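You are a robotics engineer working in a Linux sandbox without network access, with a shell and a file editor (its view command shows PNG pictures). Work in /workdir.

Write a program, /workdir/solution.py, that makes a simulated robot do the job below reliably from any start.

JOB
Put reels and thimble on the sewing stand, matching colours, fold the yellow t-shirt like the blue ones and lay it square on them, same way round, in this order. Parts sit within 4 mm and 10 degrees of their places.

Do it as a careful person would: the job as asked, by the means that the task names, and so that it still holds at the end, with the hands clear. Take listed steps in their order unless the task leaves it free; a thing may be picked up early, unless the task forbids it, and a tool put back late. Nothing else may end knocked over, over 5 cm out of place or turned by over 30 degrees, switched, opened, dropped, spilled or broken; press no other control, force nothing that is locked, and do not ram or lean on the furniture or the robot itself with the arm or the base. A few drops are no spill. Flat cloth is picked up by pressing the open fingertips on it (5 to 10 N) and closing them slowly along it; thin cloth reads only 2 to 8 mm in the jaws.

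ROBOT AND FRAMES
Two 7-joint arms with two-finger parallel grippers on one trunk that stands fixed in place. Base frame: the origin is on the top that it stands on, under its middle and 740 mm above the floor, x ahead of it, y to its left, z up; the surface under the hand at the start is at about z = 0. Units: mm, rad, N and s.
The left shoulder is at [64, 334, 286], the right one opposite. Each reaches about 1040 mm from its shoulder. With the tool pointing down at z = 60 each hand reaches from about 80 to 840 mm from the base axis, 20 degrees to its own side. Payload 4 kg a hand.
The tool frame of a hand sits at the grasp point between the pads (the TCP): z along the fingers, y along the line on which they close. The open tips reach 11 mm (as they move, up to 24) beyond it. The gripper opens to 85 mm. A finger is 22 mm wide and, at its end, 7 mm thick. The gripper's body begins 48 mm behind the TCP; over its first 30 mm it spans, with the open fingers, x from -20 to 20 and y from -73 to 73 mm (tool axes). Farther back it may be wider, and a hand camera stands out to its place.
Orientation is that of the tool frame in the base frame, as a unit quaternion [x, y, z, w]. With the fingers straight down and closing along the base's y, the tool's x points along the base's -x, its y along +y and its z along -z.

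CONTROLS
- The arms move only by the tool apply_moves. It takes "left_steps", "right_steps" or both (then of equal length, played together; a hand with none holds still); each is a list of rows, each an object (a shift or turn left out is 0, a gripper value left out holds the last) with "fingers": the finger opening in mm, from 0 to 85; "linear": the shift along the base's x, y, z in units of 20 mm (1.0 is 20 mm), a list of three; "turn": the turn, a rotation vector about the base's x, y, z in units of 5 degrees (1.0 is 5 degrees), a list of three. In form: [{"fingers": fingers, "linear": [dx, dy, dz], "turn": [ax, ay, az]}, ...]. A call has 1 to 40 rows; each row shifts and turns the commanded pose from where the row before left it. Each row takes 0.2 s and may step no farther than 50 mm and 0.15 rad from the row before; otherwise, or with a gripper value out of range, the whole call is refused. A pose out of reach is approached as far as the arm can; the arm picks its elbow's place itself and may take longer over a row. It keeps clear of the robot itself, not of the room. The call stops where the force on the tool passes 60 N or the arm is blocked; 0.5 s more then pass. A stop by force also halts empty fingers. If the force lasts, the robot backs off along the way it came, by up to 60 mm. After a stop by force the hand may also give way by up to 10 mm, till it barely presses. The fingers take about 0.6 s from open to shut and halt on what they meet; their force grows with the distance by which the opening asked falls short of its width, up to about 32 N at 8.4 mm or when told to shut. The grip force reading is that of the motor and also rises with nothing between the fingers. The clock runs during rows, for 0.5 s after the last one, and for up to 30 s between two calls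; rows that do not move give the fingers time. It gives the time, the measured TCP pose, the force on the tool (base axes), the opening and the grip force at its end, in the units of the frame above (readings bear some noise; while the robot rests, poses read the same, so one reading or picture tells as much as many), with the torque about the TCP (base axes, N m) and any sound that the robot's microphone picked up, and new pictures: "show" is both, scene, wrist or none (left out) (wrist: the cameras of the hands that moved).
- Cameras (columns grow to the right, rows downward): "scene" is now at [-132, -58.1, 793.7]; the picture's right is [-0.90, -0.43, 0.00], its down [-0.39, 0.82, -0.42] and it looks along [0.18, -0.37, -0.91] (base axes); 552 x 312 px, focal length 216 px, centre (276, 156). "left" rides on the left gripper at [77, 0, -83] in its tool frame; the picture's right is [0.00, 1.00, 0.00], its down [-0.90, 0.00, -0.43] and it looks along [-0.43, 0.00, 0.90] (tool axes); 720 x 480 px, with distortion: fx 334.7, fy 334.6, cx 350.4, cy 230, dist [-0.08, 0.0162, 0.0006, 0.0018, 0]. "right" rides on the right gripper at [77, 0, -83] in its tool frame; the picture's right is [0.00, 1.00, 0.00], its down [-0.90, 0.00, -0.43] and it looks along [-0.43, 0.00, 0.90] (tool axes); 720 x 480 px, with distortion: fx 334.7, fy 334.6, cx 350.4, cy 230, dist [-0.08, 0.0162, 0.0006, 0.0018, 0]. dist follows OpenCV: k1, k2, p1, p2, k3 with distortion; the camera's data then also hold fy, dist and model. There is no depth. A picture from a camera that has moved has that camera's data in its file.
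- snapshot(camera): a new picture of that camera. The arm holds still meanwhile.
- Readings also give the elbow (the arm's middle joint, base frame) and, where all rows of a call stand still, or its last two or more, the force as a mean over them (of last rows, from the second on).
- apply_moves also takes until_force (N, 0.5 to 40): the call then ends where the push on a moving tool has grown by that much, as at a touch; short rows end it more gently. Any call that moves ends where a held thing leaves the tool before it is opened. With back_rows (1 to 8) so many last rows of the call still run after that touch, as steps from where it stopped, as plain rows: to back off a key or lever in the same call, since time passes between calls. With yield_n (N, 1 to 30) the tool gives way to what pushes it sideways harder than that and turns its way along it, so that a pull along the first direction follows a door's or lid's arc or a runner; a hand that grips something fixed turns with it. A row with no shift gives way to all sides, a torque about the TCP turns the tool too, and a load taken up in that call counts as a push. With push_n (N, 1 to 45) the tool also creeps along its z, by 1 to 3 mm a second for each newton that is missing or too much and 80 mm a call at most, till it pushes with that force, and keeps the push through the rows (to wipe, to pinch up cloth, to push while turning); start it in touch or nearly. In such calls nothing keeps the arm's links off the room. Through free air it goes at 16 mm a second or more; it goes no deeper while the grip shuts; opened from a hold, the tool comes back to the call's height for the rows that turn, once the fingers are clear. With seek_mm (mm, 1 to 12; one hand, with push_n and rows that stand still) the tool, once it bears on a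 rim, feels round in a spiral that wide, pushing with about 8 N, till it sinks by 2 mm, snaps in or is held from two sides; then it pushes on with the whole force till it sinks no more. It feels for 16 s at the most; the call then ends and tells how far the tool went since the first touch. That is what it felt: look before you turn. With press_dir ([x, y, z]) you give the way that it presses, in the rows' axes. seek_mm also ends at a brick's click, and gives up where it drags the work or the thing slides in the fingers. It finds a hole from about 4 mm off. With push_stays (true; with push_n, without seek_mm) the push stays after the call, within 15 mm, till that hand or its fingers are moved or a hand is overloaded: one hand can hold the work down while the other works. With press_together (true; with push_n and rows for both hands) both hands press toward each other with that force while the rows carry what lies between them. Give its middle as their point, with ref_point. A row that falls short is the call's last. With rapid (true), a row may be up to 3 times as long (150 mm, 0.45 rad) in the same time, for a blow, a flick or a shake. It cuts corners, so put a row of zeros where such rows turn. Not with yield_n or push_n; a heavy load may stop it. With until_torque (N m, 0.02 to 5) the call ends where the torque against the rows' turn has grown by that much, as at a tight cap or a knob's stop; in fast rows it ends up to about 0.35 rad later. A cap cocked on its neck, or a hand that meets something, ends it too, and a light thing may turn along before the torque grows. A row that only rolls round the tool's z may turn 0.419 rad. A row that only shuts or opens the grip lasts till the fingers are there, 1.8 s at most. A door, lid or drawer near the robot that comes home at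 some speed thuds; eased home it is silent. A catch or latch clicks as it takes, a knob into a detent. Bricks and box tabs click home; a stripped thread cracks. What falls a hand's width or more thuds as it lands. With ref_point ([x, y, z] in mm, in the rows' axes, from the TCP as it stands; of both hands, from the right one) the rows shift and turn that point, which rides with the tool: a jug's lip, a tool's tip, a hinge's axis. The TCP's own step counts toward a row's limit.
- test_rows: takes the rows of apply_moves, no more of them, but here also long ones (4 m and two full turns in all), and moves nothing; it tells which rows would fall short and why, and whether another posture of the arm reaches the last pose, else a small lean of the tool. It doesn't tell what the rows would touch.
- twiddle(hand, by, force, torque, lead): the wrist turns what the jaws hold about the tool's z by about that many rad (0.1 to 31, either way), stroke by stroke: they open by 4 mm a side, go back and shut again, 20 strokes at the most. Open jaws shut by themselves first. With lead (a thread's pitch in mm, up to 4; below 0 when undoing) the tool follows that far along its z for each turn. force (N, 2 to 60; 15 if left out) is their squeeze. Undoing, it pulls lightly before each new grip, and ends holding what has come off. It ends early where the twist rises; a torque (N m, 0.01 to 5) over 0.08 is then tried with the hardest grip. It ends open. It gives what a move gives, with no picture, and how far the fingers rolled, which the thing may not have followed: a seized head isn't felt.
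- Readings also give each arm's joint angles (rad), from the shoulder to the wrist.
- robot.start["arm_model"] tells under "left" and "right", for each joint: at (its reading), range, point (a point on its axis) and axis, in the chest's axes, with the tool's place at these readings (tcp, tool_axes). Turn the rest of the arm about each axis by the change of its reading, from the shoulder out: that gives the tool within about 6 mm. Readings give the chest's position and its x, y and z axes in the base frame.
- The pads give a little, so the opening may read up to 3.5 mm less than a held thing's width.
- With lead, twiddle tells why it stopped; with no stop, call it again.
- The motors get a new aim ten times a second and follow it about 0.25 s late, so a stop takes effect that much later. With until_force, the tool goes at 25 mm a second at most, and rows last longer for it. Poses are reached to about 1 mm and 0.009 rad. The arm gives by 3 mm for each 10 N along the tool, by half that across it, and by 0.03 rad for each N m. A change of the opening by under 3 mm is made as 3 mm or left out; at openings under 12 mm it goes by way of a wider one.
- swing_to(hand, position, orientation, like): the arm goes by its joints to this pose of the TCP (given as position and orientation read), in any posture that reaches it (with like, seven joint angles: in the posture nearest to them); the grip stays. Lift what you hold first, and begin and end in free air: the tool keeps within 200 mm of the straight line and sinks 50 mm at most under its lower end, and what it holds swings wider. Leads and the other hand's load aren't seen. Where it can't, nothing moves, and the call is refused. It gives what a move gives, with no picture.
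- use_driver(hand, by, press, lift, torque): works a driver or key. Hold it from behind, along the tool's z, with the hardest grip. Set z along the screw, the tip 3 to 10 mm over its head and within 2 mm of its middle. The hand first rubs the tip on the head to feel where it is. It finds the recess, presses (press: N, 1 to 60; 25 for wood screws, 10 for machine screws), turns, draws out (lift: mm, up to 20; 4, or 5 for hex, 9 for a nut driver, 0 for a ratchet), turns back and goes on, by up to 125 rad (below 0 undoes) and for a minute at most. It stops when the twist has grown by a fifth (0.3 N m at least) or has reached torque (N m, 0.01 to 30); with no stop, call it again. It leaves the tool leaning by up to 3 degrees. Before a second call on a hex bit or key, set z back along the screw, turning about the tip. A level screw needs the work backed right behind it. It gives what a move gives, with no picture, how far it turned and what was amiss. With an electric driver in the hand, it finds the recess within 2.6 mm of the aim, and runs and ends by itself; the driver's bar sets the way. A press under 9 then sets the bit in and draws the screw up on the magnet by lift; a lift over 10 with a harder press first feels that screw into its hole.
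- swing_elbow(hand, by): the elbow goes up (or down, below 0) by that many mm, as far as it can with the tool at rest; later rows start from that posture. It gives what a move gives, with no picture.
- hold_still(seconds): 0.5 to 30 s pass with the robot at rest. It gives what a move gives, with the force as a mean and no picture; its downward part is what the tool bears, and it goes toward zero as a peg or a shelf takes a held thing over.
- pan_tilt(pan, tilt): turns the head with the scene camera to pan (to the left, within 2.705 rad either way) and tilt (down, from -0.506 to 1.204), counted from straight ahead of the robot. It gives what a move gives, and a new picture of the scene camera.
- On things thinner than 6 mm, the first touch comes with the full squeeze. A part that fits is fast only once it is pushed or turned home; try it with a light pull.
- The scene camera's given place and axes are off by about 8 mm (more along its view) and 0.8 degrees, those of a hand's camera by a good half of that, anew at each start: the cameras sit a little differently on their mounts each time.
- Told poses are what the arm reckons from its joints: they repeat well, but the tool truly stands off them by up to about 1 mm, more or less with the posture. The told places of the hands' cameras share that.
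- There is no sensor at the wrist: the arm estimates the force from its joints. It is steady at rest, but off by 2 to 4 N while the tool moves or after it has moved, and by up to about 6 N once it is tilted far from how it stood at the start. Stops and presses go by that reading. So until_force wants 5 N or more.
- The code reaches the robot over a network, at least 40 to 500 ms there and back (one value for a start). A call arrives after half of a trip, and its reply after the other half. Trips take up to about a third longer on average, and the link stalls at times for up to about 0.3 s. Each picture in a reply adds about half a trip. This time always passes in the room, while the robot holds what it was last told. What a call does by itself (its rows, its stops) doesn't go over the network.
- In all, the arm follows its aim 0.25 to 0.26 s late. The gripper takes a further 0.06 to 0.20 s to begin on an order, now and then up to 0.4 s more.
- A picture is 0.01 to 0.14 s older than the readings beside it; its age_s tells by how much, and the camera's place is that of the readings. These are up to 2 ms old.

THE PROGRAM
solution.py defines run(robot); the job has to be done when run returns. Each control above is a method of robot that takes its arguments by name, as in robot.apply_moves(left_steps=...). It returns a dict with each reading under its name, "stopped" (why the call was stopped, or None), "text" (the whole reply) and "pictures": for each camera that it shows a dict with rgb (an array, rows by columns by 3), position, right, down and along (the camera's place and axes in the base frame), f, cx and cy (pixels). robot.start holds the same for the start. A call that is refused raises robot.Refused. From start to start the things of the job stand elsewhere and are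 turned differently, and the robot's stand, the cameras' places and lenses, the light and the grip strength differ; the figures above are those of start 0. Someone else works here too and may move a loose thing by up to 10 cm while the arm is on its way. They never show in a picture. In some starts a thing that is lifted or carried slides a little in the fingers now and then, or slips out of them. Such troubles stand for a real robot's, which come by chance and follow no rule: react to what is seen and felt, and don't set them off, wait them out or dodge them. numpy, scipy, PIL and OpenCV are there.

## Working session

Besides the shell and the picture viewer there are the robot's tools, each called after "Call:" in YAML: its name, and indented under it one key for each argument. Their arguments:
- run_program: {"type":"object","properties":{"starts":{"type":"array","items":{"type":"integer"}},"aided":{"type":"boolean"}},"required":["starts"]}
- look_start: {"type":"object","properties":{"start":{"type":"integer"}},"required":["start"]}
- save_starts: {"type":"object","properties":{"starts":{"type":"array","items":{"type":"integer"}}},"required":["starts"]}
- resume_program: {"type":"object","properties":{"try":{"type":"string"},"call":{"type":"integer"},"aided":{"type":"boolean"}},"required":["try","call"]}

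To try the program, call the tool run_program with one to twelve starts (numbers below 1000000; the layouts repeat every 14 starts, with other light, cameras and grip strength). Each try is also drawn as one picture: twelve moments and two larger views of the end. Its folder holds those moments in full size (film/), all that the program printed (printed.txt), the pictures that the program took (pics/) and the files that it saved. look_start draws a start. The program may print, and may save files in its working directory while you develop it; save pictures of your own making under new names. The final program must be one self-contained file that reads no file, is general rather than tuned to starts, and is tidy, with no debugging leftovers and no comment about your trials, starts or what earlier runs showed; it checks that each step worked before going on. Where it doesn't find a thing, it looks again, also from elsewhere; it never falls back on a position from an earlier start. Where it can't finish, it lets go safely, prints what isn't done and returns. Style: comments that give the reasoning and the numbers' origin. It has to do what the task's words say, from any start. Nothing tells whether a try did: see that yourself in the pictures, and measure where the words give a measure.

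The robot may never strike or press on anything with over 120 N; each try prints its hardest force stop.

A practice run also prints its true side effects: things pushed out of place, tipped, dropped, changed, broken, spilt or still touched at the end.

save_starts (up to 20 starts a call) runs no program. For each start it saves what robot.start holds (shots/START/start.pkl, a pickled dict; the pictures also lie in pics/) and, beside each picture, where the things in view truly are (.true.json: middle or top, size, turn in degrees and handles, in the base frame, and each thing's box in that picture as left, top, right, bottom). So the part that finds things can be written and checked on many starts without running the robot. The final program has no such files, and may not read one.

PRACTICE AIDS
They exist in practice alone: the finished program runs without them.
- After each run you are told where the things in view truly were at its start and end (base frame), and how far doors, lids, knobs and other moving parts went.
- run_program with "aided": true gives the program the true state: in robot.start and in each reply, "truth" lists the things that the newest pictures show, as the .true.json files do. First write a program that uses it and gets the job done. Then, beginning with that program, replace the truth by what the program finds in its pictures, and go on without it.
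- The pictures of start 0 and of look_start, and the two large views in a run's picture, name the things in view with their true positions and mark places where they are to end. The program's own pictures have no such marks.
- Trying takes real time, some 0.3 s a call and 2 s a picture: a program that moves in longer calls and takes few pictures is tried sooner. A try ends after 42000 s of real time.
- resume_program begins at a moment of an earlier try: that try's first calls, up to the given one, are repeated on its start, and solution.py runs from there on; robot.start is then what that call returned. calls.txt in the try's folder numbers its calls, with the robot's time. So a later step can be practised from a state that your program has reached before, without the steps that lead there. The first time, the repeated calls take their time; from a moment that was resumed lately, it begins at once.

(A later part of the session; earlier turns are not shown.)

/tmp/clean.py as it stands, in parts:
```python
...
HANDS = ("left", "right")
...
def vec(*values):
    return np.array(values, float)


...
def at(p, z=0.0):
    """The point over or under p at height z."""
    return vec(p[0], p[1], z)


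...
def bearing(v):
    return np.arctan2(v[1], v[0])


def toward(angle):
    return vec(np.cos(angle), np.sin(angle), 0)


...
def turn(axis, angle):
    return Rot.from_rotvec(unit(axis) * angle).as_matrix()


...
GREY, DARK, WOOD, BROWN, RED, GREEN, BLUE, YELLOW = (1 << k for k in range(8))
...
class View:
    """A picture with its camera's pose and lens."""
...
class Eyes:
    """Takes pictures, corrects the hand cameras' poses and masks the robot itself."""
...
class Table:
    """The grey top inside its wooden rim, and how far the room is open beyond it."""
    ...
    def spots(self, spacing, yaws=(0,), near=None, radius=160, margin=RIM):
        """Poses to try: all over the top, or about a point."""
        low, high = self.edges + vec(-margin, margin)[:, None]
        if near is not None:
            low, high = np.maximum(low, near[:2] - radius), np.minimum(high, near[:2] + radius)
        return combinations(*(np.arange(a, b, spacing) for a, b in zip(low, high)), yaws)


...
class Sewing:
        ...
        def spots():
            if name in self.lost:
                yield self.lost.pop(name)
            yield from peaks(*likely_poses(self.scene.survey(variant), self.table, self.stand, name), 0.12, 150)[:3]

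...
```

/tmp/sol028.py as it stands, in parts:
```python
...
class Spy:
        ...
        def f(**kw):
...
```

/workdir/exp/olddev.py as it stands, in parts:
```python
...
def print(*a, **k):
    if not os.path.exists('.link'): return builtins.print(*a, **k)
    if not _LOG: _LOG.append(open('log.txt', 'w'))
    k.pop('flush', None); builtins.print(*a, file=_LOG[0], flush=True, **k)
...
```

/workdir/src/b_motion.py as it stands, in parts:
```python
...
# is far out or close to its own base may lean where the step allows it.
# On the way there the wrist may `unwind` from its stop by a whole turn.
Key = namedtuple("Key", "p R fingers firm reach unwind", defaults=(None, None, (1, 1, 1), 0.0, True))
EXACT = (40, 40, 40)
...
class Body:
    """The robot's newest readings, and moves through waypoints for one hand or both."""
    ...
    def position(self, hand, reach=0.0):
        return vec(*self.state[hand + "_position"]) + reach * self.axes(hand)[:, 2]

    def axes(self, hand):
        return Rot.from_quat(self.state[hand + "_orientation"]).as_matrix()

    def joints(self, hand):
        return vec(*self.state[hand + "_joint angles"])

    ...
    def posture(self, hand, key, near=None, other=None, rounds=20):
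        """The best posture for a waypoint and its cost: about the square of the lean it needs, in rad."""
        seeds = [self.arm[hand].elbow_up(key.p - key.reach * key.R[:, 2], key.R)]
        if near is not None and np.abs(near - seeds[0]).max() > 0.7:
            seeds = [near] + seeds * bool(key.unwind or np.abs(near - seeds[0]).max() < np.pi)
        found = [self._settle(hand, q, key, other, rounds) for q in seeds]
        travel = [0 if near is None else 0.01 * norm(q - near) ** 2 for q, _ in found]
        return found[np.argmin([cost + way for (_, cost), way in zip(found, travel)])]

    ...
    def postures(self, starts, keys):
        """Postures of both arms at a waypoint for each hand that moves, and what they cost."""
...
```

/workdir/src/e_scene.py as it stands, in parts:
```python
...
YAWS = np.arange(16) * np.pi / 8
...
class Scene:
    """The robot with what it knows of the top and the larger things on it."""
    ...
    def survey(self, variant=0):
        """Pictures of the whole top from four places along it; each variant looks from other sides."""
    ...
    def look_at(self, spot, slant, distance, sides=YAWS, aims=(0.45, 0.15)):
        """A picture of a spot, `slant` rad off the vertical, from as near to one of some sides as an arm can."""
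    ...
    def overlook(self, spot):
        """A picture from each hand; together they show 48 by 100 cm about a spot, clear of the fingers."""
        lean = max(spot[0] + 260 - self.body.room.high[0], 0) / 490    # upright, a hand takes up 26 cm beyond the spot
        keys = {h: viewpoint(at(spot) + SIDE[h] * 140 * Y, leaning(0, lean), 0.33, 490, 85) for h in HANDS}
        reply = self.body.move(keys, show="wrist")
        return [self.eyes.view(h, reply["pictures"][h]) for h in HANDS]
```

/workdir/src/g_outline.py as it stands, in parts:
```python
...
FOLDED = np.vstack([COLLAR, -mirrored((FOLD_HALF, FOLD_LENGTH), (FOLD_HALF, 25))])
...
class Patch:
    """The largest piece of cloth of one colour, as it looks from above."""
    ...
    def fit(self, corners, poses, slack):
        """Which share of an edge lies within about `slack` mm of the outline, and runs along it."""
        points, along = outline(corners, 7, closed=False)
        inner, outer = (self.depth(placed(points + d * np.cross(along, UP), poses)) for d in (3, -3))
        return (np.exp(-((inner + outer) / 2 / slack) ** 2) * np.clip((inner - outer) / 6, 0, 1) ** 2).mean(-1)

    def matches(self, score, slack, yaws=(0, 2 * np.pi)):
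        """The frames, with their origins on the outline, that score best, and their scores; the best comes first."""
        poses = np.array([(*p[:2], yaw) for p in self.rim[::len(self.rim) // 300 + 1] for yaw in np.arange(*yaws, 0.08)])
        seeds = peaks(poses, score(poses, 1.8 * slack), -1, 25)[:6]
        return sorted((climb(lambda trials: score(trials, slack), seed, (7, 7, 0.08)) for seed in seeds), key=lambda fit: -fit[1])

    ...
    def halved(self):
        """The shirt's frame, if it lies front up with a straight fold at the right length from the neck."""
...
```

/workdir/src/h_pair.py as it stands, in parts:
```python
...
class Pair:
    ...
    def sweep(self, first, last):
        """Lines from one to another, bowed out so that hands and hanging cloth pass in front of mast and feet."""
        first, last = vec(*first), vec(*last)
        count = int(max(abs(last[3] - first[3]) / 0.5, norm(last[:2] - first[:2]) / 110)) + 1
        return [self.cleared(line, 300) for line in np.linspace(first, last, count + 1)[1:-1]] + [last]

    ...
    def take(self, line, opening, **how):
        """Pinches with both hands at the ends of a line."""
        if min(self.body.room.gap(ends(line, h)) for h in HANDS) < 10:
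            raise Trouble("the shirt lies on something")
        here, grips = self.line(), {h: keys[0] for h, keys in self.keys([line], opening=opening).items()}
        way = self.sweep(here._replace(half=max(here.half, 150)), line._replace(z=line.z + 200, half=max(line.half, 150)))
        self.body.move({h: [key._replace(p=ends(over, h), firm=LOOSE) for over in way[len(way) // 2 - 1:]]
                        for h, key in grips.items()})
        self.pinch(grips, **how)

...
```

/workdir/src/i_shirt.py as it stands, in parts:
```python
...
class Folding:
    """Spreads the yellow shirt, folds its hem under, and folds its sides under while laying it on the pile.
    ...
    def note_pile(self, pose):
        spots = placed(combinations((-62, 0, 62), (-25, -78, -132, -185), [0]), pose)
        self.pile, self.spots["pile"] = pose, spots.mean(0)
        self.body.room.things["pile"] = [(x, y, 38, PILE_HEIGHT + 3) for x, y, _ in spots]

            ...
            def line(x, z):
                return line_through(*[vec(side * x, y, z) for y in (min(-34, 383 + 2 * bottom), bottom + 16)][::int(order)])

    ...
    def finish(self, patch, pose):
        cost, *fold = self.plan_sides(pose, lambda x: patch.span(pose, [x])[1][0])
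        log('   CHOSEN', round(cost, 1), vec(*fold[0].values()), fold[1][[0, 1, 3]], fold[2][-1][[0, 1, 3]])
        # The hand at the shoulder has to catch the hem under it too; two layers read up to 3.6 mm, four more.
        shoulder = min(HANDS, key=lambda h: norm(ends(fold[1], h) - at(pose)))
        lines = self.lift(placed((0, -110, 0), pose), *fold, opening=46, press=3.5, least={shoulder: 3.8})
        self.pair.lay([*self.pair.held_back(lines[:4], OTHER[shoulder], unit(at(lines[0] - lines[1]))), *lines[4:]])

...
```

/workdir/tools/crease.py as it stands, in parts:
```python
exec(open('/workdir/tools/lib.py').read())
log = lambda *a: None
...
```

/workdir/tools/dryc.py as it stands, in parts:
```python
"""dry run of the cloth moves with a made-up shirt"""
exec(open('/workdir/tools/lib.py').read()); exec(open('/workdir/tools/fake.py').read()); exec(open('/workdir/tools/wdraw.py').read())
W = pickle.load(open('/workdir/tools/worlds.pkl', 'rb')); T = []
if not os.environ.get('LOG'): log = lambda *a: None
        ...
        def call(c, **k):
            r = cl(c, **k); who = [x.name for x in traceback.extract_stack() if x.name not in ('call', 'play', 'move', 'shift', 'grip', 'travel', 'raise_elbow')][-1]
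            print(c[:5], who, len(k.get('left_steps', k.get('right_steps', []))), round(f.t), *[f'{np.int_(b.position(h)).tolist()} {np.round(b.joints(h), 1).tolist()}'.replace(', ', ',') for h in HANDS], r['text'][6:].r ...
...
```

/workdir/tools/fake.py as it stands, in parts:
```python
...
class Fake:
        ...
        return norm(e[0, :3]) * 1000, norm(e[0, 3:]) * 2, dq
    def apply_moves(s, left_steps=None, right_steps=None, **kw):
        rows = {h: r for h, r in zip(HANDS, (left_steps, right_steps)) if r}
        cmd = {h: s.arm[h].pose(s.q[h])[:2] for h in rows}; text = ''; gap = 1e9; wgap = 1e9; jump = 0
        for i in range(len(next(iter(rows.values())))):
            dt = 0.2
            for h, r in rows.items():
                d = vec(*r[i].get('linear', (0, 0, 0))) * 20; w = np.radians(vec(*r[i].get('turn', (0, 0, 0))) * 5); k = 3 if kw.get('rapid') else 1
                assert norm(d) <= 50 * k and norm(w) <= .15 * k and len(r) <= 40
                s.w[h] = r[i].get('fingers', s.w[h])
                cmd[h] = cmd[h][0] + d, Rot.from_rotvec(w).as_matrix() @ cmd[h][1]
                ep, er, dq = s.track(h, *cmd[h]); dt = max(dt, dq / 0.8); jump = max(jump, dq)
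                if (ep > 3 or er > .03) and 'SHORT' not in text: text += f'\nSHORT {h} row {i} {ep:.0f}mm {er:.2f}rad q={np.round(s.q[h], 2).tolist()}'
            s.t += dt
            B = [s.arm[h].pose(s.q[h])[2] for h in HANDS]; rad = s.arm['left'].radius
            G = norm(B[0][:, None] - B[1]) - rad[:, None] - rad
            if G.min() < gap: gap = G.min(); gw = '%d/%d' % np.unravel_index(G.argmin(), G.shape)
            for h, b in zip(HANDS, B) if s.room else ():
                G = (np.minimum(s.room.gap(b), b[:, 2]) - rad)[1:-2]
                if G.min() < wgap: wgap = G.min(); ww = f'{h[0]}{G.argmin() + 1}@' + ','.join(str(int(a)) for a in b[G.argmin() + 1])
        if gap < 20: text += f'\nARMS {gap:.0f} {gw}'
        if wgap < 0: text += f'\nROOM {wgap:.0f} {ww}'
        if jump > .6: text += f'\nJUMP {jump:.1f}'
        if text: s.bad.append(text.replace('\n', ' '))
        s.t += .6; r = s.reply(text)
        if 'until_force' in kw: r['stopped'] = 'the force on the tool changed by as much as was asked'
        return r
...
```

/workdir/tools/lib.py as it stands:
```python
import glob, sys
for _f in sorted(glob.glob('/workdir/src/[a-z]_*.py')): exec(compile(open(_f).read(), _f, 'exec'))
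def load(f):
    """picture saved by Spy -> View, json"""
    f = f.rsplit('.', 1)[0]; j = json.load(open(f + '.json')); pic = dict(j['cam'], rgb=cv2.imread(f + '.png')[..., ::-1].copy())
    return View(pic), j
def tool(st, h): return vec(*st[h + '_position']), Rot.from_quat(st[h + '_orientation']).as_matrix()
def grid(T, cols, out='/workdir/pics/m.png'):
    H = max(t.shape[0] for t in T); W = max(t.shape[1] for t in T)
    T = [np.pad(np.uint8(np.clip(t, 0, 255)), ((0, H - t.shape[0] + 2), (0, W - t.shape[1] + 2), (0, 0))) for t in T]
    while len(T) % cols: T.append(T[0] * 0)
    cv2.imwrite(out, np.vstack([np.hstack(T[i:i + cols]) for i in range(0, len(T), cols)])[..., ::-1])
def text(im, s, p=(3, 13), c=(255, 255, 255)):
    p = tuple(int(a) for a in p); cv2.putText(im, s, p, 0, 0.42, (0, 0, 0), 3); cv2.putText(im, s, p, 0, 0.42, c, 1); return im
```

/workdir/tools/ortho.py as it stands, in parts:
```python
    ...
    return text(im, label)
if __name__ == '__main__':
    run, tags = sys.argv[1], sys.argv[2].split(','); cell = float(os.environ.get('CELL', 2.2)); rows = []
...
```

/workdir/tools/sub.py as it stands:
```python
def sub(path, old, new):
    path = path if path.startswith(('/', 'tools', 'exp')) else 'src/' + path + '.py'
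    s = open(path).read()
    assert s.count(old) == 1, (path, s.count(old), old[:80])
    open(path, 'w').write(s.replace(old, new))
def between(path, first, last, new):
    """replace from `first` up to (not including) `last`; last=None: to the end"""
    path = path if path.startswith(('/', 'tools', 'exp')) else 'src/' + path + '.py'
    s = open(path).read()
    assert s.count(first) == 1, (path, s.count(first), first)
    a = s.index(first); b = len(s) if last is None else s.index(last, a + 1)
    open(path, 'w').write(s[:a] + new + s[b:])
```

```bash
cd /workdir; cat > tools/refinish.py <<'E'
"""refinish.py : replans a finish from a clean try's pictures and plays it on the stand-in"""
exec(open('/workdir/tools/lib.py').read()); exec(open('/workdir/tools/fake.py').read())
W = pickle.load(open('/workdir/tools/worlds.pkl', 'rb'))
def ld(f): return View(dict(json.load(open(f[:-4] + '.json')), rgb=cv2.imread(f)[..., ::-1].copy()))
def world(s, trace=True):
    w = W[s]; f = Fake(s); rp = f.reply; f.reply = lambda text='': dict(rp(text), pictures={h: None for h in HANDS})
    sc = Scene.__new__(Scene); b = sc.body = Body(f); sc.eyes = Eyes.__new__(Eyes); sc.eyes.view = lambda *a: None
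    sc.table = tb = Table.__new__(Table); tb.edges, tb.walls, tb.middle = w['edges'], w['walls'], at(w['edges'].mean(0))
    b.room.low, b.room.high = tb.walls; b.room.things = dict(w['things']); f.room = b.room
    b.room.things['stand'] = [(*w['things']['stand'][0][:2], 72, 90)]
    sc.survey(); f.t = 0; f.bad = []; b.room.things.pop('shirt', None)
    cl = b.call
    def call(c, **k):
        r = cl(c, **k); who = [x.name for x in traceback.extract_stack() if x.name not in ('call', 'play', 'move', 'shift', 'grip', 'travel', 'raise_elbow')][-1]
        print(c[:5], who, len(k.get('left_steps', k.get('right_steps', []))), *[f'{np.int_(b.position(h)).tolist()} {np.round(b.joints(h), 1).tolist()} z{np.round(b.axes(h)[:,2],1).tolist()}'.replace(', ', ',') for h in HANDS], r['text'][6:].replace('\n', ' ')); return r
    if trace: b.call = call
    sc.cloth = {}; return Folding(sc), f
if __name__ == '__main__':
    d = '/workdir/runs/031_start1071/pics/'; F, f = world(7)
    for a, b_, c in (('163_left', '163_right', '165_right'), ('283_left', '283_right', '285_right')):
        V = [ld(d + a + '.png'), ld(d + b_ + '.png')]; P = Patch(V, vec(400, 100, 0), YELLOW); pose = P.halved()
        B = Patch([ld(d + c + '.png')], vec(276, -230, 0), BLUE, 38); F.note_pile(B.matches(lambda *t: B.fit(FOLDED, *t), 4)[0][0])
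        print('pose', pose * (1, 1, 57.3), 'pile', F.pile * (1, 1, 57.3))
        F.scene.overlook(P.middle); F.scene.look_at(at(F.spots['pile'], 38), 0, 430, YAWS, (.27, .27)); F.finish(P, pose)
E
python3 tools/refinish.py
```

```text
   HALVED 0.5 214.0 7.0 0.033 -7.5
pose [333.9  29.5 117.3] pile [ 368.4 -203.6  282.7]
swing overlook 0 [399,632,419] [-1.0,0.3,-0.4,1.1,0.1,1.6,0.7] z[0.1,-0.0,-1.0] [399,55,419] [0.9,0.5,0.0,0.9,0.1,1.7,-0.9] z[0.1,-0.0,-1.0] 
apply overlook 10 [512,222,382] [-0.1,0.4,-0.6,1.2,0.2,1.6,-0.4] z[0.0,0.0,-1.0] [512,-58,382] [0.6,0.5,0.0,0.9,0.0,1.7,-0.5] z[0.0,0.0,-1.0] 
apply look_from 9 [512,222,382] [-0.1,0.4,-0.6,1.2,0.2,1.6,-0.4] z[0.0,0.0,-1.0] [432,-117,369] [0.8,0.4,0.3,1.2,0.1,1.8,-1.7] z[-0.1,-0.2,-1.0] 
apply look_from 9 [512,222,382] [-0.1,0.4,-0.6,1.2,0.2,1.6,-0.4] z[0.0,0.0,-1.0] [351,-176,356] [0.9,0.4,0.5,1.4,-0.1,1.8,-2.6] z[-0.3,-0.2,-0.9] 
   CHOSEN 3.7 [-1.6 -1.6] [486.2  12.4  -1.1] [ 240.3 -162.7    1.8]
apply take 12 [552,182,335] [-0.2,0.6,-0.9,1.1,0.5,1.6,0.9] z[0.0,-0.0,-1.0] [344,-146,316] [0.8,0.3,0.6,1.6,-0.3,1.6,-2.7] z[-0.3,0.1,-0.9] 
swing take 0 [552,182,335] [0.3,0.5,0.0,1.1,-0.0,1.5,1.2] z[0.0,-0.0,-1.0] [344,-146,316] [0.8,0.3,0.6,1.6,-0.3,1.6,-2.7] z[-0.3,0.1,-0.9] 
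apply take 12 [618,81,216] [0.3,0.7,-0.2,1.1,0.2,1.3,2.1] z[0.1,-0.0,-1.0] [353,-61,216] [0.9,0.3,0.5,2.0,-0.6,1.0,-2.7] z[-0.1,0.3,-0.9] 
apply pinch 10 [603,73,196] [0.3,0.8,-0.2,1.1,0.2,1.3,2.1] z[0.0,-0.0,-1.0] [368,-51,195] [0.8,0.3,0.3,1.9,-0.4,0.9,-1.5] z[-0.0,0.2,-1.0] 
apply pinch 10 [588,65,175] [0.3,0.8,-0.3,1.1,0.1,1.3,2.1] z[-0.0,-0.0,-1.0] [383,-42,175] [0.7,0.4,-0.0,1.9,-0.1,0.8,-0.4] z[0.0,0.1,-1.0] 
apply pinch 10 [578,60,160] [0.3,0.8,-0.3,1.1,0.1,1.3,2.1] z[-0.1,-0.1,-1.0] [393,-36,160] [0.5,0.4,-0.2,1.8,0.1,0.8,0.4] z[0.1,0.1,-1.0] 
apply pinch 9 [565,53,141] [0.3,0.9,-0.3,1.1,0.1,1.3,2.1] z[-0.1,-0.1,-1.0] [406,-28,141] [0.4,0.5,-0.5,1.9,0.4,0.7,1.5] z[0.1,0.1,-1.0] 
apply pinch 9 [555,48,56] [0.3,1.0,-0.3,1.2,0.1,1.2,2.2] z[-0.2,-0.1,-1.0] [417,-23,56] [0.3,0.7,-0.6,1.9,0.9,0.6,2.1] z[0.1,0.1,-1.0] 
apply pinch 12 [555,48,32] [0.3,1.0,-0.3,1.2,0.1,1.1,2.2] z[-0.2,-0.1,-1.0] [417,-23,32] [0.4,0.8,-0.6,1.9,0.9,0.5,2.1] z[0.1,0.1,-1.0] 
apply pinch 1 [555,48,32] [0.3,1.0,-0.3,1.2,0.1,1.1,2.2] z[-0.2,-0.1,-1.0] [418,-22,56] [0.3,0.8,-0.7,1.8,0.8,0.7,2.2] z[0.1,0.0,-1.0] 
apply pinch 12 [555,48,32] [0.3,1.0,-0.3,1.2,0.1,1.1,2.2] z[-0.2,-0.1,-1.0] [418,-22,29] [0.3,0.8,-0.6,1.9,0.9,0.6,2.2] z[0.1,0.0,-1.0]  ARMS 17 15/11
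swing carry 0 [555,48,32] [0.3,1.0,-0.3,1.2,0.1,1.1,2.2] z[-0.2,-0.1,-1.0] [418,-22,29] [0.7,0.7,-0.0,1.9,0.1,0.5,2.8] z[0.1,0.0,-1.0] 
apply carry 13 [515,90,441] [0.2,0.6,-0.3,0.7,-0.1,1.9,1.8] z[-0.1,-0.2,-1.0] [408,-13,440] [1.0,0.3,-0.0,1.2,0.4,1.5,2.9] z[0.4,-0.1,-0.9] 
apply carry 13 [328,51,431] [0.5,0.2,-0.2,1.2,-0.1,1.8,0.4] z[-0.2,-0.1,-1.0] [365,-80,418] [1.4,0.2,-0.2,2.1,1.3,1.6,2.8] z[0.9,-0.2,-0.2] 
apply carry 13 [230,-22,414] [0.3,0.2,-0.1,1.8,-1.0,1.6,0.3] z[-0.6,-0.7,-0.4] [342,-83,411] [1.4,-0.2,-0.2,2.4,1.5,1.1,2.9] z[0.9,0.3,-0.3] 
apply carry 13 [194,-48,405] [0.3,0.2,-0.1,2.4,-1.6,1.5,0.7] z[-0.3,-1.0,-0.0] [316,-74,413] [1.4,-0.2,-0.2,2.2,1.1,1.2,2.9] z[0.8,0.2,-0.5]  ARMS 8 13/11
apply carry 13 [178,-61,405] [0.3,0.2,-0.1,2.4,-1.6,1.4,1.2] z[-0.3,-0.9,-0.1] [301,-68,414] [1.4,-0.1,-0.2,1.9,0.9,1.4,3.0] z[0.8,-0.0,-0.7]  ARMS 1 13/11
apply carry 13 [167,-71,409] [-0.8,-0.3,-1.1,2.2,-1.4,1.5,0.1] z[-0.2,-0.9,-0.4] [288,-66,408] [1.5,0.1,-0.3,2.1,1.2,1.6,2.6] z[0.9,-0.0,-0.3]  SHORT left row 4 3mm 0.00rad q=[-0.69, 0.16, -1.32, 2.53, -1.88, 1.09, 1.19] ARMS -43 13/11 JUMP 1.2
swing carry 0 [167,-71,409] [0.6,-0.1,0.0,2.2,-1.4,1.1,0.1] z[-0.2,-0.9,-0.4] [288,-66,408] [1.5,0.1,-0.3,2.1,1.2,1.6,2.6] z[0.9,-0.0,-0.3] 
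apply carry 13 [151,-95,418] [1.1,0.3,-0.3,1.2,0.0,1.6,-1.6] z[-0.0,-0.0,-1.0] [277,-65,394] [1.8,0.8,-0.1,2.5,1.3,2.0,1.7] z[0.9,0.0,0.4]  ARMS -44 16/12
apply carry 14 [156,-117,377] [1.2,0.4,-0.3,1.1,0.1,1.7,-1.7] z[-0.0,0.1,-1.0] [284,-90,353] [1.8,0.9,0.1,2.3,1.2,1.9,0.5] z[0.9,-0.2,0.4]  ARMS 14 17/12 ROOM -30 r3@-36,3,523
apply carry 13 [161,-121,357] [0.9,0.3,-0.3,1.4,-0.1,1.3,-1.3] z[-0.2,-0.2,-1.0] [297,-90,349] [1.5,0.6,0.4,1.4,0.5,2.0,0.6] z[0.2,-0.9,-0.4]  ARMS -2 11/2 ROOM -25 r6@15,5,234
apply carry 13 [163,-129,337] [0.9,0.3,-0.4,1.5,-0.2,1.2,-1.2] z[-0.2,-0.3,-1.0] [309,-113,333] [1.1,0.5,0.6,1.3,-0.1,2.0,0.2] z[-0.4,-0.4,-0.8]  ARMS -75 6/4
swing carry 0 [163,-129,337] [0.9,0.3,-0.4,1.5,-0.2,1.2,-1.2] z[-0.2,-0.3,-1.0] [309,-113,333] [0.7,0.5,0.0,1.3,0.0,1.9,-0.1] z[-0.4,-0.4,-0.8] 
apply carry 13 [194,-272,280] [1.1,0.5,-0.3,1.3,0.0,0.9,-1.4] z[-0.0,-0.4,-0.9] [342,-282,278] [-0.0,0.3,0.3,1.9,-0.5,1.5,0.6] z[-0.2,0.5,-0.8] 
apply carry 13 [162,-177,80] [1.6,0.7,0.1,1.7,0.4,0.6,-2.1] z[0.3,-0.1,-0.9] [314,-147,80] [0.6,0.5,0.1,2.2,-0.3,0.6,-0.0] z[-0.1,0.0,-1.0] 
apply let_go 1 [162,-177,80] [1.6,0.7,0.1,1.7,0.4,0.6,-2.1] z[0.3,-0.1,-0.9] [314,-147,80] [0.6,0.5,0.1,2.2,-0.3,0.6,-0.0] z[-0.1,0.0,-1.0] 
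apply let_go 3 [148,-171,157] [1.6,0.5,0.1,1.7,0.3,0.8,-2.0] z[0.3,-0.1,-0.9] [320,-149,160] [0.7,0.3,0.2,2.1,-0.2,0.9,-0.1] z[-0.1,0.0,-1.0] 
apply lay 8 [299,-11,316] [1.0,0.3,-0.0,1.5,0.0,1.4,-1.0] z[0.0,-0.0,-1.0] [307,-310,315] [0.4,0.2,0.4,1.7,-0.1,1.7,0.0] z[-0.5,-0.0,-0.9] 
   HALVED 0.86 214.0 3.0 0.044 -3.0
pose [361.9  44.6 104. ] pile [ 368.7 -203.5  283.2]
apply overlook 8 [519,222,386] [0.4,0.3,0.2,1.2,-0.1,1.5,-0.2] z[0.1,-0.0,-1.0] [519,-57,386] [0.7,0.5,0.3,1.0,-0.1,1.6,-0.5] z[0.1,0.0,-1.0] 
apply look_from 9 [519,222,386] [0.4,0.3,0.2,1.2,-0.1,1.5,-0.2] z[0.1,-0.0,-1.0] [435,-117,371] [1.0,0.4,0.6,1.2,-0.0,1.7,-1.6] z[-0.0,-0.3,-1.0] 
apply look_from 9 [519,222,386] [0.4,0.3,0.2,1.2,-0.1,1.5,-0.2] z[0.1,-0.0,-1.0] [351,-177,356] [1.1,0.4,0.9,1.4,-0.2,1.9,-2.5] z[-0.3,-0.2,-0.9] 
   CHOSEN 7.1 [-1.6 -1.6] [497.5  -9.1   1.8] [ 246.1 -162.4   -1.3]
swing take 0 [519,222,386] [0.4,0.3,0.2,1.2,-0.1,1.5,-0.2] z[0.1,-0.0,-1.0] [351,-177,356] [0.5,0.3,0.0,1.4,0.0,1.8,-2.8] z[-0.3,-0.2,-0.9] 
apply take 11 [438,198,349] [0.5,0.2,0.2,1.4,-0.0,1.5,-0.4] z[-0.0,0.0,-1.0] [458,-166,326] [0.3,0.4,-0.3,1.3,0.3,1.6,-1.5] z[-0.1,-0.2,-1.0] 
apply take 10 [362,160,310] [0.6,0.2,0.2,1.6,-0.0,1.5,-0.7] z[-0.1,0.1,-1.0] [562,-146,294] [0.1,0.5,-0.5,1.2,0.3,1.3,-0.3] z[0.1,-0.0,-1.0] 
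apply take 10 [344,-43,215] [1.3,0.3,0.2,1.9,0.5,0.7,-1.7] z[0.4,-0.1,-0.9] [632,26,213] [0.6,0.7,-0.2,1.5,0.9,0.7,-1.1] z[0.6,0.0,-0.8] 
apply pinch 7 [415,-29,55] [1.2,0.7,0.2,1.8,0.6,0.5,-1.8] z[0.4,0.1,-0.9] [571,9,56] [0.4,1.0,-0.5,1.2,0.5,1.0,-0.7] z[0.1,0.0,-1.0] 
apply pinch 12 [415,-29,33] [1.2,0.8,0.3,1.9,0.6,0.5,-1.8] z[0.4,0.1,-0.9] [571,9,31] [0.4,1.0,-0.5,1.2,0.5,0.9,-0.7] z[0.1,0.0,-1.0] 
apply pinch 1 [415,-29,55] [1.2,0.7,0.2,1.8,0.6,0.5,-1.8] z[0.4,0.1,-0.9] [571,9,31] [0.4,1.0,-0.5,1.2,0.5,0.9,-0.7] z[0.1,0.0,-1.0] 
apply pinch 12 [415,-29,31] [1.2,0.8,0.2,1.8,0.6,0.5,-1.8] z[0.4,0.1,-0.9] [571,9,31] [0.4,1.0,-0.5,1.2,0.5,0.9,-0.7] z[0.1,0.0,-1.0] 
swing carry 0 [415,-29,31] [1.2,0.8,0.2,1.8,0.6,0.5,-1.8] z[0.4,0.1,-0.9] [571,9,31] [0.6,1.0,-0.0,1.3,0.0,0.9,-0.4] z[0.1,0.0,-1.0] 
apply carry 13 [427,76,316] [-0.3,0.4,-1.0,1.6,0.1,1.1,-0.1] z[0.0,-0.3,-1.0] [554,-12,316] [0.5,0.6,0.1,1.0,-0.2,1.4,-1.0] z[0.0,0.2,-1.0] 
swing carry 0 [427,76,316] [0.4,0.2,0.0,1.6,-0.3,1.2,0.2] z[0.0,-0.3,-1.0] [554,-12,316] [0.5,0.6,0.1,1.0,-0.2,1.4,-1.0] z[0.0,0.2,-1.0] 
apply carry 13 [379,55,430] [0.3,0.2,-0.2,1.3,-0.3,1.6,1.2] z[-0.2,-0.3,-0.9] [361,-97,431] [0.7,0.2,0.3,1.2,-0.2,1.8,-2.2] z[-0.2,0.1,-1.0] 
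apply carry 13 [303,-57,417] [0.5,0.2,-0.4,1.3,-0.3,1.4,2.0] z[-0.1,-0.3,-0.9] [166,-106,408] [0.6,0.2,0.4,1.9,-0.8,2.0,-2.8] z[-0.8,0.5,-0.4] 
apply carry 13 [358,-287,258] [0.9,0.9,-0.3,0.6,-0.1,1.5,1.9] z[-0.2,-0.3,-0.9] [214,-334,256] [0.1,0.2,0.7,2.1,-0.3,1.6,-2.1] z[-0.4,0.5,-0.8] 
apply carry 13 [325,-143,80] [0.8,0.8,-0.3,1.4,-0.0,0.9,2.0] z[-0.2,-0.1,-1.0] [179,-187,76] [0.3,0.7,0.4,2.4,-0.8,1.0,-1.9] z[-0.5,0.5,-0.7] 
apply let_go 1 [325,-143,80] [0.8,0.8,-0.3,1.4,-0.0,0.9,2.0] z[-0.2,-0.1,-1.0] [179,-187,76] [0.3,0.7,0.4,2.4,-0.8,1.0,-1.9] z[-0.5,0.5,-0.7] 
apply let_go 3 [335,-138,159] [0.8,0.7,-0.3,1.3,-0.0,1.1,2.0] z[-0.2,-0.1,-1.0] [204,-211,142] [0.3,0.5,0.5,2.3,-0.6,1.2,-2.2] z[-0.5,0.5,-0.7] 
apply lay 11 [410,-113,195] [0.8,0.7,0.0,1.3,-0.2,1.2,1.1] z[-0.1,-0.2,-1.0] [264,-231,181] [0.3,0.4,0.3,2.0,-0.3,1.3,-1.5] z[-0.5,0.2,-0.8] 
apply lay 11 [499,-87,237] [0.9,0.7,0.4,1.0,-0.3,1.4,-0.1] z[0.0,-0.1,-1.0] [334,-253,227] [0.3,0.3,0.0,1.8,0.0,1.4,-0.7] z[-0.3,-0.1,-0.9] 
apply lay 10 [299,-21,317] [1.4,0.3,0.5,1.5,-0.2,1.4,-0.8] z[0.0,0.0,-1.0] [307,-321,315] [0.0,0.2,0.0,1.7,-0.0,1.7,-0.0] z[-0.5,-0.0,-0.9] 
```

```bash
cd /workdir; python3 - <<'E'
exec(open('/workdir/tools/sub.py').read())
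sub('b_motion', '''# On the way there the wrist may `unwind` from its stop by a whole turn.
Key = namedtuple("Key", "p R fingers firm reach unwind", defaults=(None, None, (1, 1, 1), 0.0, True))''',
'''# On the way there the wrist may `unwind` from its stop by a whole turn.  If it
# may not, it keeps to the turn that it has, or to that of the posture `like`.
Key = namedtuple("Key", "p R fingers firm reach unwind like", defaults=(None, None, (1, 1, 1), 0.0, True, None))''')
sub('b_motion', '''key.R[:, 2], key.R)]
        if near is not None''', '''key.R[:, 2], key.R)]
        near = near if key.like is None else key.like
        if near is not None''')
sub('h_pair', '''        way = self.sweep(here._replace(half=max(here.half, 150)), line._replace(z=line.z + 200''', '''        # Near its stop a wrist could come in either way round; only the planned way leaves it room to turn the cloth.
        planned = self.body.postures({h: self.body.joints(h) for h in HANDS}, grips)[0]
        grips = {h: key._replace(unwind=False, like=planned[h]) for h, key in grips.items()}
        way = self.sweep(here._replace(half=max(here.half, 150)), line._replace(z=line.z + 200''')
E
python3 tools/refinish.py | head -24 | cut -c1-210; grep -h -A3 "STAGE finish" runs/02[5-9]*/log.txt runs/030*/log.txt | grep -c CHOSEN
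```

```text
   HALVED 0.5 214.0 7.0 0.033 -7.5
pose [333.9  29.5 117.3] pile [ 368.4 -203.6  282.7]
swing overlook 0 [399,632,419] [-1.0,0.3,-0.4,1.1,0.1,1.6,0.7] z[0.1,-0.0,-1.0] [399,55,419] [0.9,0.5,0.0,0.9,0.1,1.7,-0.9] z[0.1,-0.0,-1.0] 
apply overlook 10 [512,222,382] [-0.1,0.4,-0.6,1.2,0.2,1.6,-0.4] z[0.0,0.0,-1.0] [512,-58,382] [0.6,0.5,0.0,0.9,0.0,1.7,-0.5] z[0.0,0.0,-1.0] 
apply look_from 9 [512,222,382] [-0.1,0.4,-0.6,1.2,0.2,1.6,-0.4] z[0.0,0.0,-1.0] [432,-117,369] [0.8,0.4,0.3,1.2,0.1,1.8,-1.7] z[-0.1,-0.2,-1.0] 
apply look_from 9 [512,222,382] [-0.1,0.4,-0.6,1.2,0.2,1.6,-0.4] z[0.0,0.0,-1.0] [351,-176,356] [0.9,0.4,0.5,1.4,-0.1,1.8,-2.6] z[-0.3,-0.2,-0.9] 
   CHOSEN 3.7 [-1.6 -1.6] [486.2  12.4  -1.1] [ 240.3 -162.7    1.8]
apply take 12 [552,182,335] [-0.2,0.6,-0.9,1.1,0.5,1.6,0.9] z[0.0,-0.0,-1.0] [344,-146,316] [0.8,0.3,0.6,1.6,-0.3,1.6,-2.7] z[-0.3,0.1,-0.9] 
swing take 0 [552,182,335] [0.3,0.5,0.0,1.1,-0.0,1.5,1.2] z[0.0,-0.0,-1.0] [344,-146,316] [0.8,0.3,0.6,1.6,-0.3,1.6,-2.7] z[-0.3,0.1,-0.9] 
apply take 12 [618,81,216] [0.3,0.7,-0.2,1.1,0.2,1.3,2.1] z[0.1,-0.0,-1.0] [353,-61,216] [0.9,0.3,0.5,2.0,-0.6,1.0,-2.7] z[-0.1,0.3,-0.9] 
apply pinch 6 [553,47,56] [0.3,0.9,-0.3,1.3,0.1,1.0,2.1] z[-0.1,-0.0,-1.0] [416,-23,56] [1.1,0.6,0.4,2.0,-0.6,0.3,-2.8] z[0.2,0.1,-1.0] 
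apply pinch 12 [553,47,31] [0.3,1.0,-0.3,1.3,0.1,1.0,2.1] z[-0.1,-0.0,-1.0] [416,-23,32] [1.0,0.7,0.4,2.0,-0.7,0.3,-2.8] z[0.2,0.1,-1.0] 
apply pinch 1 [553,47,31] [0.3,1.0,-0.3,1.3,0.1,1.0,2.1] z[-0.1,-0.0,-1.0] [416,-23,56] [1.0,0.6,0.4,2.0,-0.6,0.4,-2.7] z[0.2,0.1,-1.0] 
apply pinch 12 [553,47,31] [0.3,1.0,-0.3,1.3,0.1,1.0,2.1] z[-0.1,-0.0,-1.0] [416,-23,30] [1.0,0.7,0.4,2.0,-0.6,0.3,-2.7] z[0.2,0.1,-1.0]  ARMS 20 15/11
apply carry 15 [479,91,439] [0.2,0.4,-0.3,1.0,-0.1,1.7,1.6] z[-0.0,-0.3,-1.0] [404,-40,439] [0.8,0.2,0.3,1.2,-0.2,1.6,-2.6] z[0.0,0.2,-1.0] 
apply carry 15 [283,24,428] [0.6,0.2,-0.2,1.2,-0.2,1.8,-0.2] z[-0.2,-0.1,-1.0] [374,-88,428] [0.6,0.2,0.2,1.3,-0.3,1.7,-1.3] z[-0.2,0.2,-1.0] 
apply carry 14 [152,-94,418] [1.1,0.2,-0.3,1.2,-0.0,1.6,-1.6] z[-0.1,-0.1,-1.0] [298,-66,417] [0.6,0.2,-0.0,1.3,-0.3,1.8,-0.3] z[-0.4,0.1,-0.9]  ARMS 19 15/11
apply carry 24 [162,-177,80] [1.7,0.7,0.2,1.7,0.3,0.6,-2.0] z[0.3,-0.1,-0.9] [314,-147,80] [0.6,0.5,0.1,2.2,-0.3,0.6,-0.1] z[-0.1,0.0,-1.0] 
apply let_go 1 [162,-177,80] [1.7,0.7,0.2,1.7,0.3,0.6,-2.0] z[0.3,-0.1,-0.9] [314,-147,80] [0.6,0.5,0.1,2.2,-0.3,0.6,-0.1] z[-0.1,0.0,-1.0] 
apply let_go 3 [148,-171,157] [1.7,0.5,0.2,1.7,0.3,0.8,-2.0] z[0.3,-0.1,-0.9] [320,-149,160] [0.6,0.3,0.1,2.1,-0.2,0.9,-0.1] z[-0.1,0.0,-1.0] 
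apply lay 8 [299,-11,316] [1.0,0.3,0.1,1.5,-0.0,1.4,-0.9] z[0.0,-0.0,-1.0] [307,-310,315] [0.3,0.2,0.4,1.7,-0.0,1.7,0.0] z[-0.5,-0.0,-0.9] 
   HALVED 0.86 214.0 3.0 0.044 -3.0
pose [361.9  44.6 104. ] pile [ 368.7 -203.5  283.2]
apply overlook 8 [519,222,386] [0.4,0.3,0.3,1.2,-0.1,1.5,-0.2] z[0.1,-0.0,-1.0] [519,-57,386] [0.7,0.5,0.3,1.0,-0.1,1.6,-0.5] z[0.1,0.0,-1.0] 
93
```

```bash
cd /workdir; cat > tools/manyfinish.py <<'E'
__name__='x'; exec(open('/workdir/tools/refinish.py').read()); import re
CH=[]
def log(*a):
    if 'CHOSEN' in a[0]: CH.append(a[1:])
OLD = sys.argv[1] == 'old'
if OLD:
    _p = Body.posture
    Body.posture = lambda s, h, key, *a, **k: _p(s, h, key._replace(like=None, unwind=True) if key.like is not None else key, *a, **k)
C = {}
for f in sorted(glob.glob('/workdir/runs/02[7-9]*/log.txt') + glob.glob('/workdir/runs/030*/log.txt')):
    L = int(f.split('start')[1].split('/')[0]) % 14; st = site = None
    for l in open(f):
        if 'STAGE' in l: st = l.split()[1]
        if 'CHOSEN' in l and st == 'halve': site = vec(*map(float, re.findall(r'\[([^]]*)\]', l)[-1].split()))
        if 'PILE' in l: pile = vec(*map(float, re.findall(r'\[([^]]*)\]', l)[-1].split())) / (1, 1, 57.3)
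        if 'STAGE finish' in l and site is not None: C.setdefault(L, []).append((site, pile))
class P2:
    def span(s, pose, x): return [-7], [-208]
rng = np.random.default_rng(int(sys.argv[2]))
for L in map(int, sys.argv[3:]):
    for k in range(3):
        site, pile = C[L][rng.integers(len(C[L]))]; site = site + rng.normal(0, 1, 3) * (12, 20, .12); u = -toward(site[2])
        pose = vec(*(at(site) + 201 * u)[:2], bearing(u) - np.pi / 2)
        F, f = world(L, bool(os.environ.get('TRACE'))); F.note_pile(pile); F.scene.overlook(at(site) + 100 * u); F.scene.look_at(at(F.spots['pile'], 38), 0, 430, YAWS, (.27, .27)); f.bad = []; t = f.t
        try: F.finish(P2(), pose)
        except Trouble as e: f.bad.append(str(e))
        c = CH[-1]; print(L, c[0], c[2][2].round(1), c[3][2].round(1), round(f.t - t), *[re.sub(r'q=\[[^]]*\]| ARMS 1?\d \S+', '', b) for b in f.bad], flush=True)
E
(python3 tools/manyfinish.py old 1 0 1 2 3 4 5 6 7 7 8 9 10 11 12 13 > /tmp/mo.txt 2>&1 &  python3 tools/manyfinish.py new 1 0 1 2 3 4 5 6 7 7 8 9 10 11 12 13 > /tmp/mn.txt 2>&1; wait); paste -d'|' <(tr -s ' ' < /tmp/mo.txt | cut -c1-90) <(tr -s ' ' < /tmp/mn.txt | cut -c1-120)
```

```text
0 2.0 1.9 1.2 42 |0 2.0 1.9 1.2 42 
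0 1.4 2.0 1.2 45 |0 1.4 2.0 1.2 45 
0 2.7 1.6 1.2 41|0 2.7 1.6 1.2 41
1 2.1 1.6 1.5 42|1 2.1 1.6 1.5 42
1 2.1 1.5 1.5 40|1 2.1 1.5 1.5 40
1 2.1 1.6 1.5 40|1 2.1 1.6 1.5 40
2 1.8 1.0 1.8 39|2 1.8 1.0 1.8 39
2 1.6 2.2 1.8 39|2 1.6 2.2 1.8 41 ARMS 20 11/11
2 1.0 2.1 1.8 39|2 1.0 2.1 1.8 39
3 2.7 1.8 1.5 45|3 2.7 1.8 1.5 45
3 3.5 1.6 1.5 47|3 3.5 1.6 1.5 47
3 3.0 1.6 1.5 47|3 3.0 1.6 1.5 47
4 1.7 1.5 1.3 43|4 1.7 1.5 1.3 43
4 8.1 -1.6 -0.1 41 JUMP 0.7|4 8.1 -1.6 -0.1 35 
4 4.9 -1.5 -0.1 38|4 4.9 -1.5 -0.1 56 JUMP 1.1 
5 5.9 -1.3 -1.5 50 ARMS -4 2/6|5 5.9 -1.3 -1.5 50 ARMS -4 2/6
5 5.4 -1.6 -1.4 47 |5 5.4 -1.6 -1.4 47 
5 5.7 -1.5 -1.4 47 |5 5.7 -1.5 -1.4 47 
6 3.8 -0.8 -2.1 35|6 3.8 -0.8 -2.1 35
6 3.7 -1.1 -2.1 33|6 3.7 -1.1 -2.1 33
6 2.1 2.2 1.0 47|6 2.1 2.2 1.0 47
7 9.6 1.5 -1.3 52 |7 9.6 1.5 -1.3 52 
7 3.3 -0.9 1.8 34|7 3.3 -0.9 1.8 34
7 6.9 0.7 -1.3 47 |7 6.9 0.7 -1.3 47 
7 6.8 1.0 -1.3 42|7 6.8 1.0 -1.3 42
7 5.9 1.4 -1.4 43|7 5.9 1.4 -1.4 43
7 6.4 1.6 -1.3 59 ARMS -5 15/15|7 6.4 1.6 -1.3 59 ARMS -7 15/15
8 4.2 -1.4 -1.8 34 |8 4.2 -1.4 -1.8 34 
8 6.2 -1.3 -1.8 45 JUMP 0.7|8 6.2 -1.3 -1.8 49
8 4.7 -1.3 -1.8 32|8 4.7 -1.3 -1.8 33
9 1.1 1.5 1.2 44|9 1.1 1.5 1.2 44
9 1.1 1.6 1.2 44|9 1.1 1.6 1.2 44
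9 1.2 1.5 1.2 44|9 1.2 1.5 1.2 44
10 11.1 1.4 1.2 42|10 11.1 1.4 1.2 42
10 9.8 1.7 1.2 44|10 9.8 1.7 1.2 44
10 12.4 -1.7 -1.9 42 ARMS 20 0/11|10 12.4 -1.7 -1.9 42 ARMS 20 0/11
11 4.5 -1.2 -1.5 33|11 4.5 -1.2 -1.5 33
11 6.6 -1.1 -1.5 34 |11 6.6 -1.1 -1.5 34 
11 5.4 -1.0 -1.5 33 |11 5.4 -1.0 -1.5 34 
12 3.3 -0.9 -1.0 34|12 3.3 -0.9 -1.0 34
12 2.4 2.1 2.1 46 |12 2.4 2.1 2.1 46 
12 3.9 -0.9 -1.0 35|12 3.9 -0.9 -1.0 35
13 1.1 1.4 1.3 43|13 1.1 1.4 1.3 43
13 1.1 1.7 1.3 40|13 1.1 1.7 1.3 43
13 1.1 1.5 1.3 43|13 1.1 1.5 1.3 43
```

```bash
cd /workdir; (TRACE=1 python3 tools/manyfinish.py new 1 0 1 2 3 4 > /tmp/a.txt & TRACE=1 python3 tools/manyfinish.py old 1 0 1 2 3 4 > /tmp/b.txt; wait); awk '/^4 8.1/,0' /tmp/a.txt | cut -c1-190 | head -24; awk '/^4 8.1/,0' /tmp/b.txt | cut -c1-190 | sed -n 5,14p
```

```text
4 8.1 -1.6 -0.1 35 
apply overlook 9 [477,-175,380] [0.9,0.8,0.3,0.4,-0.3,1.8,-0.8] z[0.1,-0.1,-1.0] [477,-455,380] [-0.3,0.3,0.0,1.3,-0.0,1.6,0.3] z[-0.0,-0.0,-1.0] 
apply make_way 13 [507,374,379] [0.3,0.3,0.5,1.2,-0.2,1.6,0.2] z[0.0,-0.0,-1.0] [477,-455,380] [-0.3,0.3,0.0,1.3,-0.0,1.6,0.3] z[-0.0,-0.0,-1.0] 
apply look_from 12 [507,374,379] [0.3,0.3,0.5,1.2,-0.2,1.6,0.2] z[0.0,-0.0,-1.0] [240,29,367] [1.0,0.3,-0.4,1.3,0.3,1.7,-2.2] z[0.2,-0.2,-1.0] 
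apply take 10 [547,214,337] [0.5,0.5,0.5,1.2,-0.2,1.5,-0.1] z[0.0,-0.0,-1.0] [258,-40,326] [0.6,0.3,-0.1,1.5,-0.3,1.6,-2.6] z[-0.4,0.0,-0.9] 
apply take 10 [596,33,288] [0.7,0.8,0.4,0.8,-0.3,1.6,-0.4] z[0.0,-0.0,-1.0] [278,-126,278] [0.2,0.2,0.2,2.0,-0.7,1.4,-2.8] z[-0.4,0.6,-0.7] 
apply take 10 [552,-221,216] [0.9,1.1,0.4,0.4,-0.4,1.5,-0.8] z[0.1,-0.2,-1.0] [256,-234,216] [2.0,0.1,1.7,2.2,-0.1,1.1,-3.1] z[-0.1,-0.1,-1.0]  JUMP 1.1
swing pinch 0 [552,-221,216] [0.8,1.1,0.0,0.4,-0.0,1.5,-0.9] z[0.1,-0.2,-1.0] [256,-234,216] [2.0,0.1,1.7,2.2,-0.1,1.1,-3.1] z[-0.1,-0.1,-1.0] 
swing pinch 0 [552,-221,216] [0.8,1.1,0.0,0.4,-0.0,1.5,-0.9] z[0.1,-0.2,-1.0] [256,-234,216] [0.3,0.0,-0.2,2.2,0.0,1.1,3.1] z[-0.1,-0.1,-1.0] 
apply pinch 7 [484,-227,56] [0.9,1.2,-0.0,0.5,-0.0,1.4,-0.9] z[-0.1,-0.0,-1.0] [324,-233,56] [0.2,0.4,-0.2,2.4,0.2,0.3,2.6] z[0.0,0.0,-1.0] 
apply pinch 12 [484,-227,31] [0.9,1.3,-0.0,0.5,-0.0,1.4,-0.9] z[-0.1,-0.0,-1.0] [324,-233,31] [0.3,0.5,-0.1,2.4,0.3,0.2,2.6] z[0.0,0.0,-1.0] 
apply pinch 15 [484,-227,31] [0.9,1.3,-0.0,0.5,-0.0,1.4,-0.9] z[-0.1,-0.0,-1.0] [324,-231,36] [0.7,0.5,0.3,2.4,-0.3,0.2,1.8] z[0.0,-0.1,-1.0] 
apply pinch 15 [484,-227,31] [0.9,1.3,-0.0,0.5,-0.0,1.4,-0.9] z[-0.1,-0.0,-1.0] [324,-233,40] [0.7,0.5,0.4,2.4,-0.8,0.3,1.2] z[0.0,-0.0,-1.0] 
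apply pinch 15 [484,-227,31] [0.9,1.3,-0.0,0.5,-0.0,1.4,-0.9] z[-0.1,-0.0,-1.0] [323,-230,46] [1.3,0.7,1.0,2.5,-1.1,0.4,0.1] z[0.1,-0.1,-1.0]  ARMS 9 11/15
swing pinch 0 [484,-227,31] [0.9,1.3,-0.0,0.5,-0.0,1.4,-0.9] z[-0.1,-0.0,-1.0] [323,-230,46] [0.6,0.5,-0.0,2.4,0.9,0.3,-1.9] z[0.1,-0.1,-1.0] 
apply pinch 14 [484,-227,31] [0.9,1.3,-0.0,0.5,-0.0,1.4,-0.9] z[-0.1,-0.0,-1.0] [325,-233,51] [0.2,0.5,-0.1,2.4,0.2,0.3,-2.3] z[0.0,0.0,-1.0] 
apply pinch 14 [484,-227,31] [0.9,1.3,-0.0,0.5,-0.0,1.4,-0.9] z[-0.1,-0.0,-1.0] [324,-233,56] [0.5,0.4,0.3,2.4,-0.4,0.3,-3.1] z[0.0,0.0,-1.0] 
apply pinch 12 [484,-227,31] [0.9,1.3,-0.0,0.5,-0.0,1.4,-0.9] z[-0.1,-0.0,-1.0] [324,-233,29] [0.5,0.5,0.1,2.4,-0.4,0.2,-3.0] z[0.0,0.0,-1.0] 
apply carry 11 [474,-155,398] [0.6,0.8,-0.2,0.5,-0.5,1.7,-1.3] z[-0.3,-0.5,-0.8] [346,-250,399] [0.2,0.2,0.2,1.4,-0.3,1.9,-2.6] z[-0.4,0.2,-0.9] 
apply carry 10 [331,29,425] [0.8,0.2,0.1,1.2,-0.2,1.7,-1.9] z[-0.1,-0.1,-1.0] [287,-117,424] [0.5,0.2,-0.1,1.3,-0.1,1.9,-2.5] z[-0.3,-0.1,-0.9] 
apply carry 10 [145,83,413] [0.8,0.2,0.1,1.6,-0.5,2.0,-2.2] z[-0.7,-0.0,-0.7] [123,-65,417] [0.9,0.2,-0.4,1.4,-0.1,1.9,-2.8] z[-0.2,-0.3,-0.9]  ARMS 18 11/11
apply carry 26 [216,77,81] [1.1,0.4,0.1,2.3,-0.1,0.4,-2.4] z[0.0,0.0,-1.0] [203,-79,81] [0.9,0.4,-0.2,2.3,0.1,0.4,-2.8] z[-0.0,0.0,-1.0] 
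apply let_go 1 [216,77,81] [1.1,0.4,0.1,2.3,-0.1,0.4,-2.4] z[0.0,0.0,-1.0] [203,-79,81] [0.9,0.4,-0.2,2.3,0.1,0.4,-2.8] z[-0.0,0.0,-1.0] 
apply let_go 3 [216,77,160] [1.1,0.2,0.1,2.2,-0.0,0.8,-2.5] z[0.0,-0.0,-1.0] [203,-79,160] [0.9,0.2,-0.2,2.2,0.1,0.8,-2.8] z[0.0,0.0,-1.0] 
apply take 11 [531,279,354] [0.4,0.4,0.5,1.2,-0.2,1.6,-0.0] z[-0.0,-0.0,-1.0] [246,-9,343] [0.7,0.3,-0.6,1.4,0.3,1.6,-0.9] z[0.1,-0.2,-1.0] 
apply take 11 [555,183,328] [0.5,0.5,0.5,1.1,-0.2,1.5,-0.2] z[-0.0,-0.0,-1.0] [252,-49,320] [0.4,0.4,-0.9,1.5,0.3,1.6,0.4] z[-0.0,-0.2,-1.0] 
swing take 0 [555,183,328] [0.5,0.5,0.5,1.1,-0.2,1.5,-0.2] z[-0.0,-0.0,-1.0] [252,-49,320] [1.0,0.3,0.0,1.6,0.1,1.6,0.7] z[-0.0,-0.2,-1.0] 
apply take 11 [579,87,303] [0.6,0.7,0.4,0.9,-0.3,1.6,-0.3] z[-0.0,-0.0,-1.0] [258,-89,296] [0.8,0.2,-0.1,1.7,0.0,1.5,2.0] z[-0.2,-0.2,-1.0] 
apply take 10 [552,-219,216] [0.9,1.0,0.3,0.6,-0.4,1.3,-0.7] z[0.1,-0.3,-1.0] [260,-234,215] [0.3,0.2,-0.0,2.0,-0.1,1.3,2.9] z[-0.4,-0.1,-0.9] 
apply pinch 6 [485,-226,56] [0.9,1.3,0.4,0.4,-0.4,1.5,-0.9] z[-0.1,-0.0,-1.0] [325,-233,56] [0.3,0.5,-0.0,2.4,-0.0,0.4,2.8] z[-0.0,0.0,-1.0] 
apply pinch 12 [485,-226,31] [0.9,1.3,0.4,0.4,-0.4,1.5,-0.8] z[-0.1,-0.0,-1.0] [325,-233,31] [0.3,0.5,-0.0,2.4,-0.0,0.2,2.8] z[-0.0,0.0,-1.0] 
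apply pinch 1 [485,-226,31] [0.9,1.3,0.4,0.4,-0.4,1.5,-0.8] z[-0.1,-0.0,-1.0] [325,-233,56] [0.3,0.5,-0.0,2.4,-0.1,0.3,2.8] z[-0.0,0.0,-1.0] 
apply pinch 12 [485,-226,31] [0.9,1.3,0.4,0.4,-0.4,1.5,-0.8] z[-0.1,-0.0,-1.0] [325,-233,29] [0.3,0.5,-0.0,2.4,-0.1,0.2,2.8] z[-0.0,0.0,-1.0] 
swing carry 0 [485,-226,31] [0.9,1.3,0.0,0.4,-0.1,1.5,-0.9] z[-0.1,-0.0,-1.0] [325,-233,29] [0.3,0.5,-0.0,2.4,-0.1,0.2,2.8] z[-0.0,0.0,-1.0] 
```

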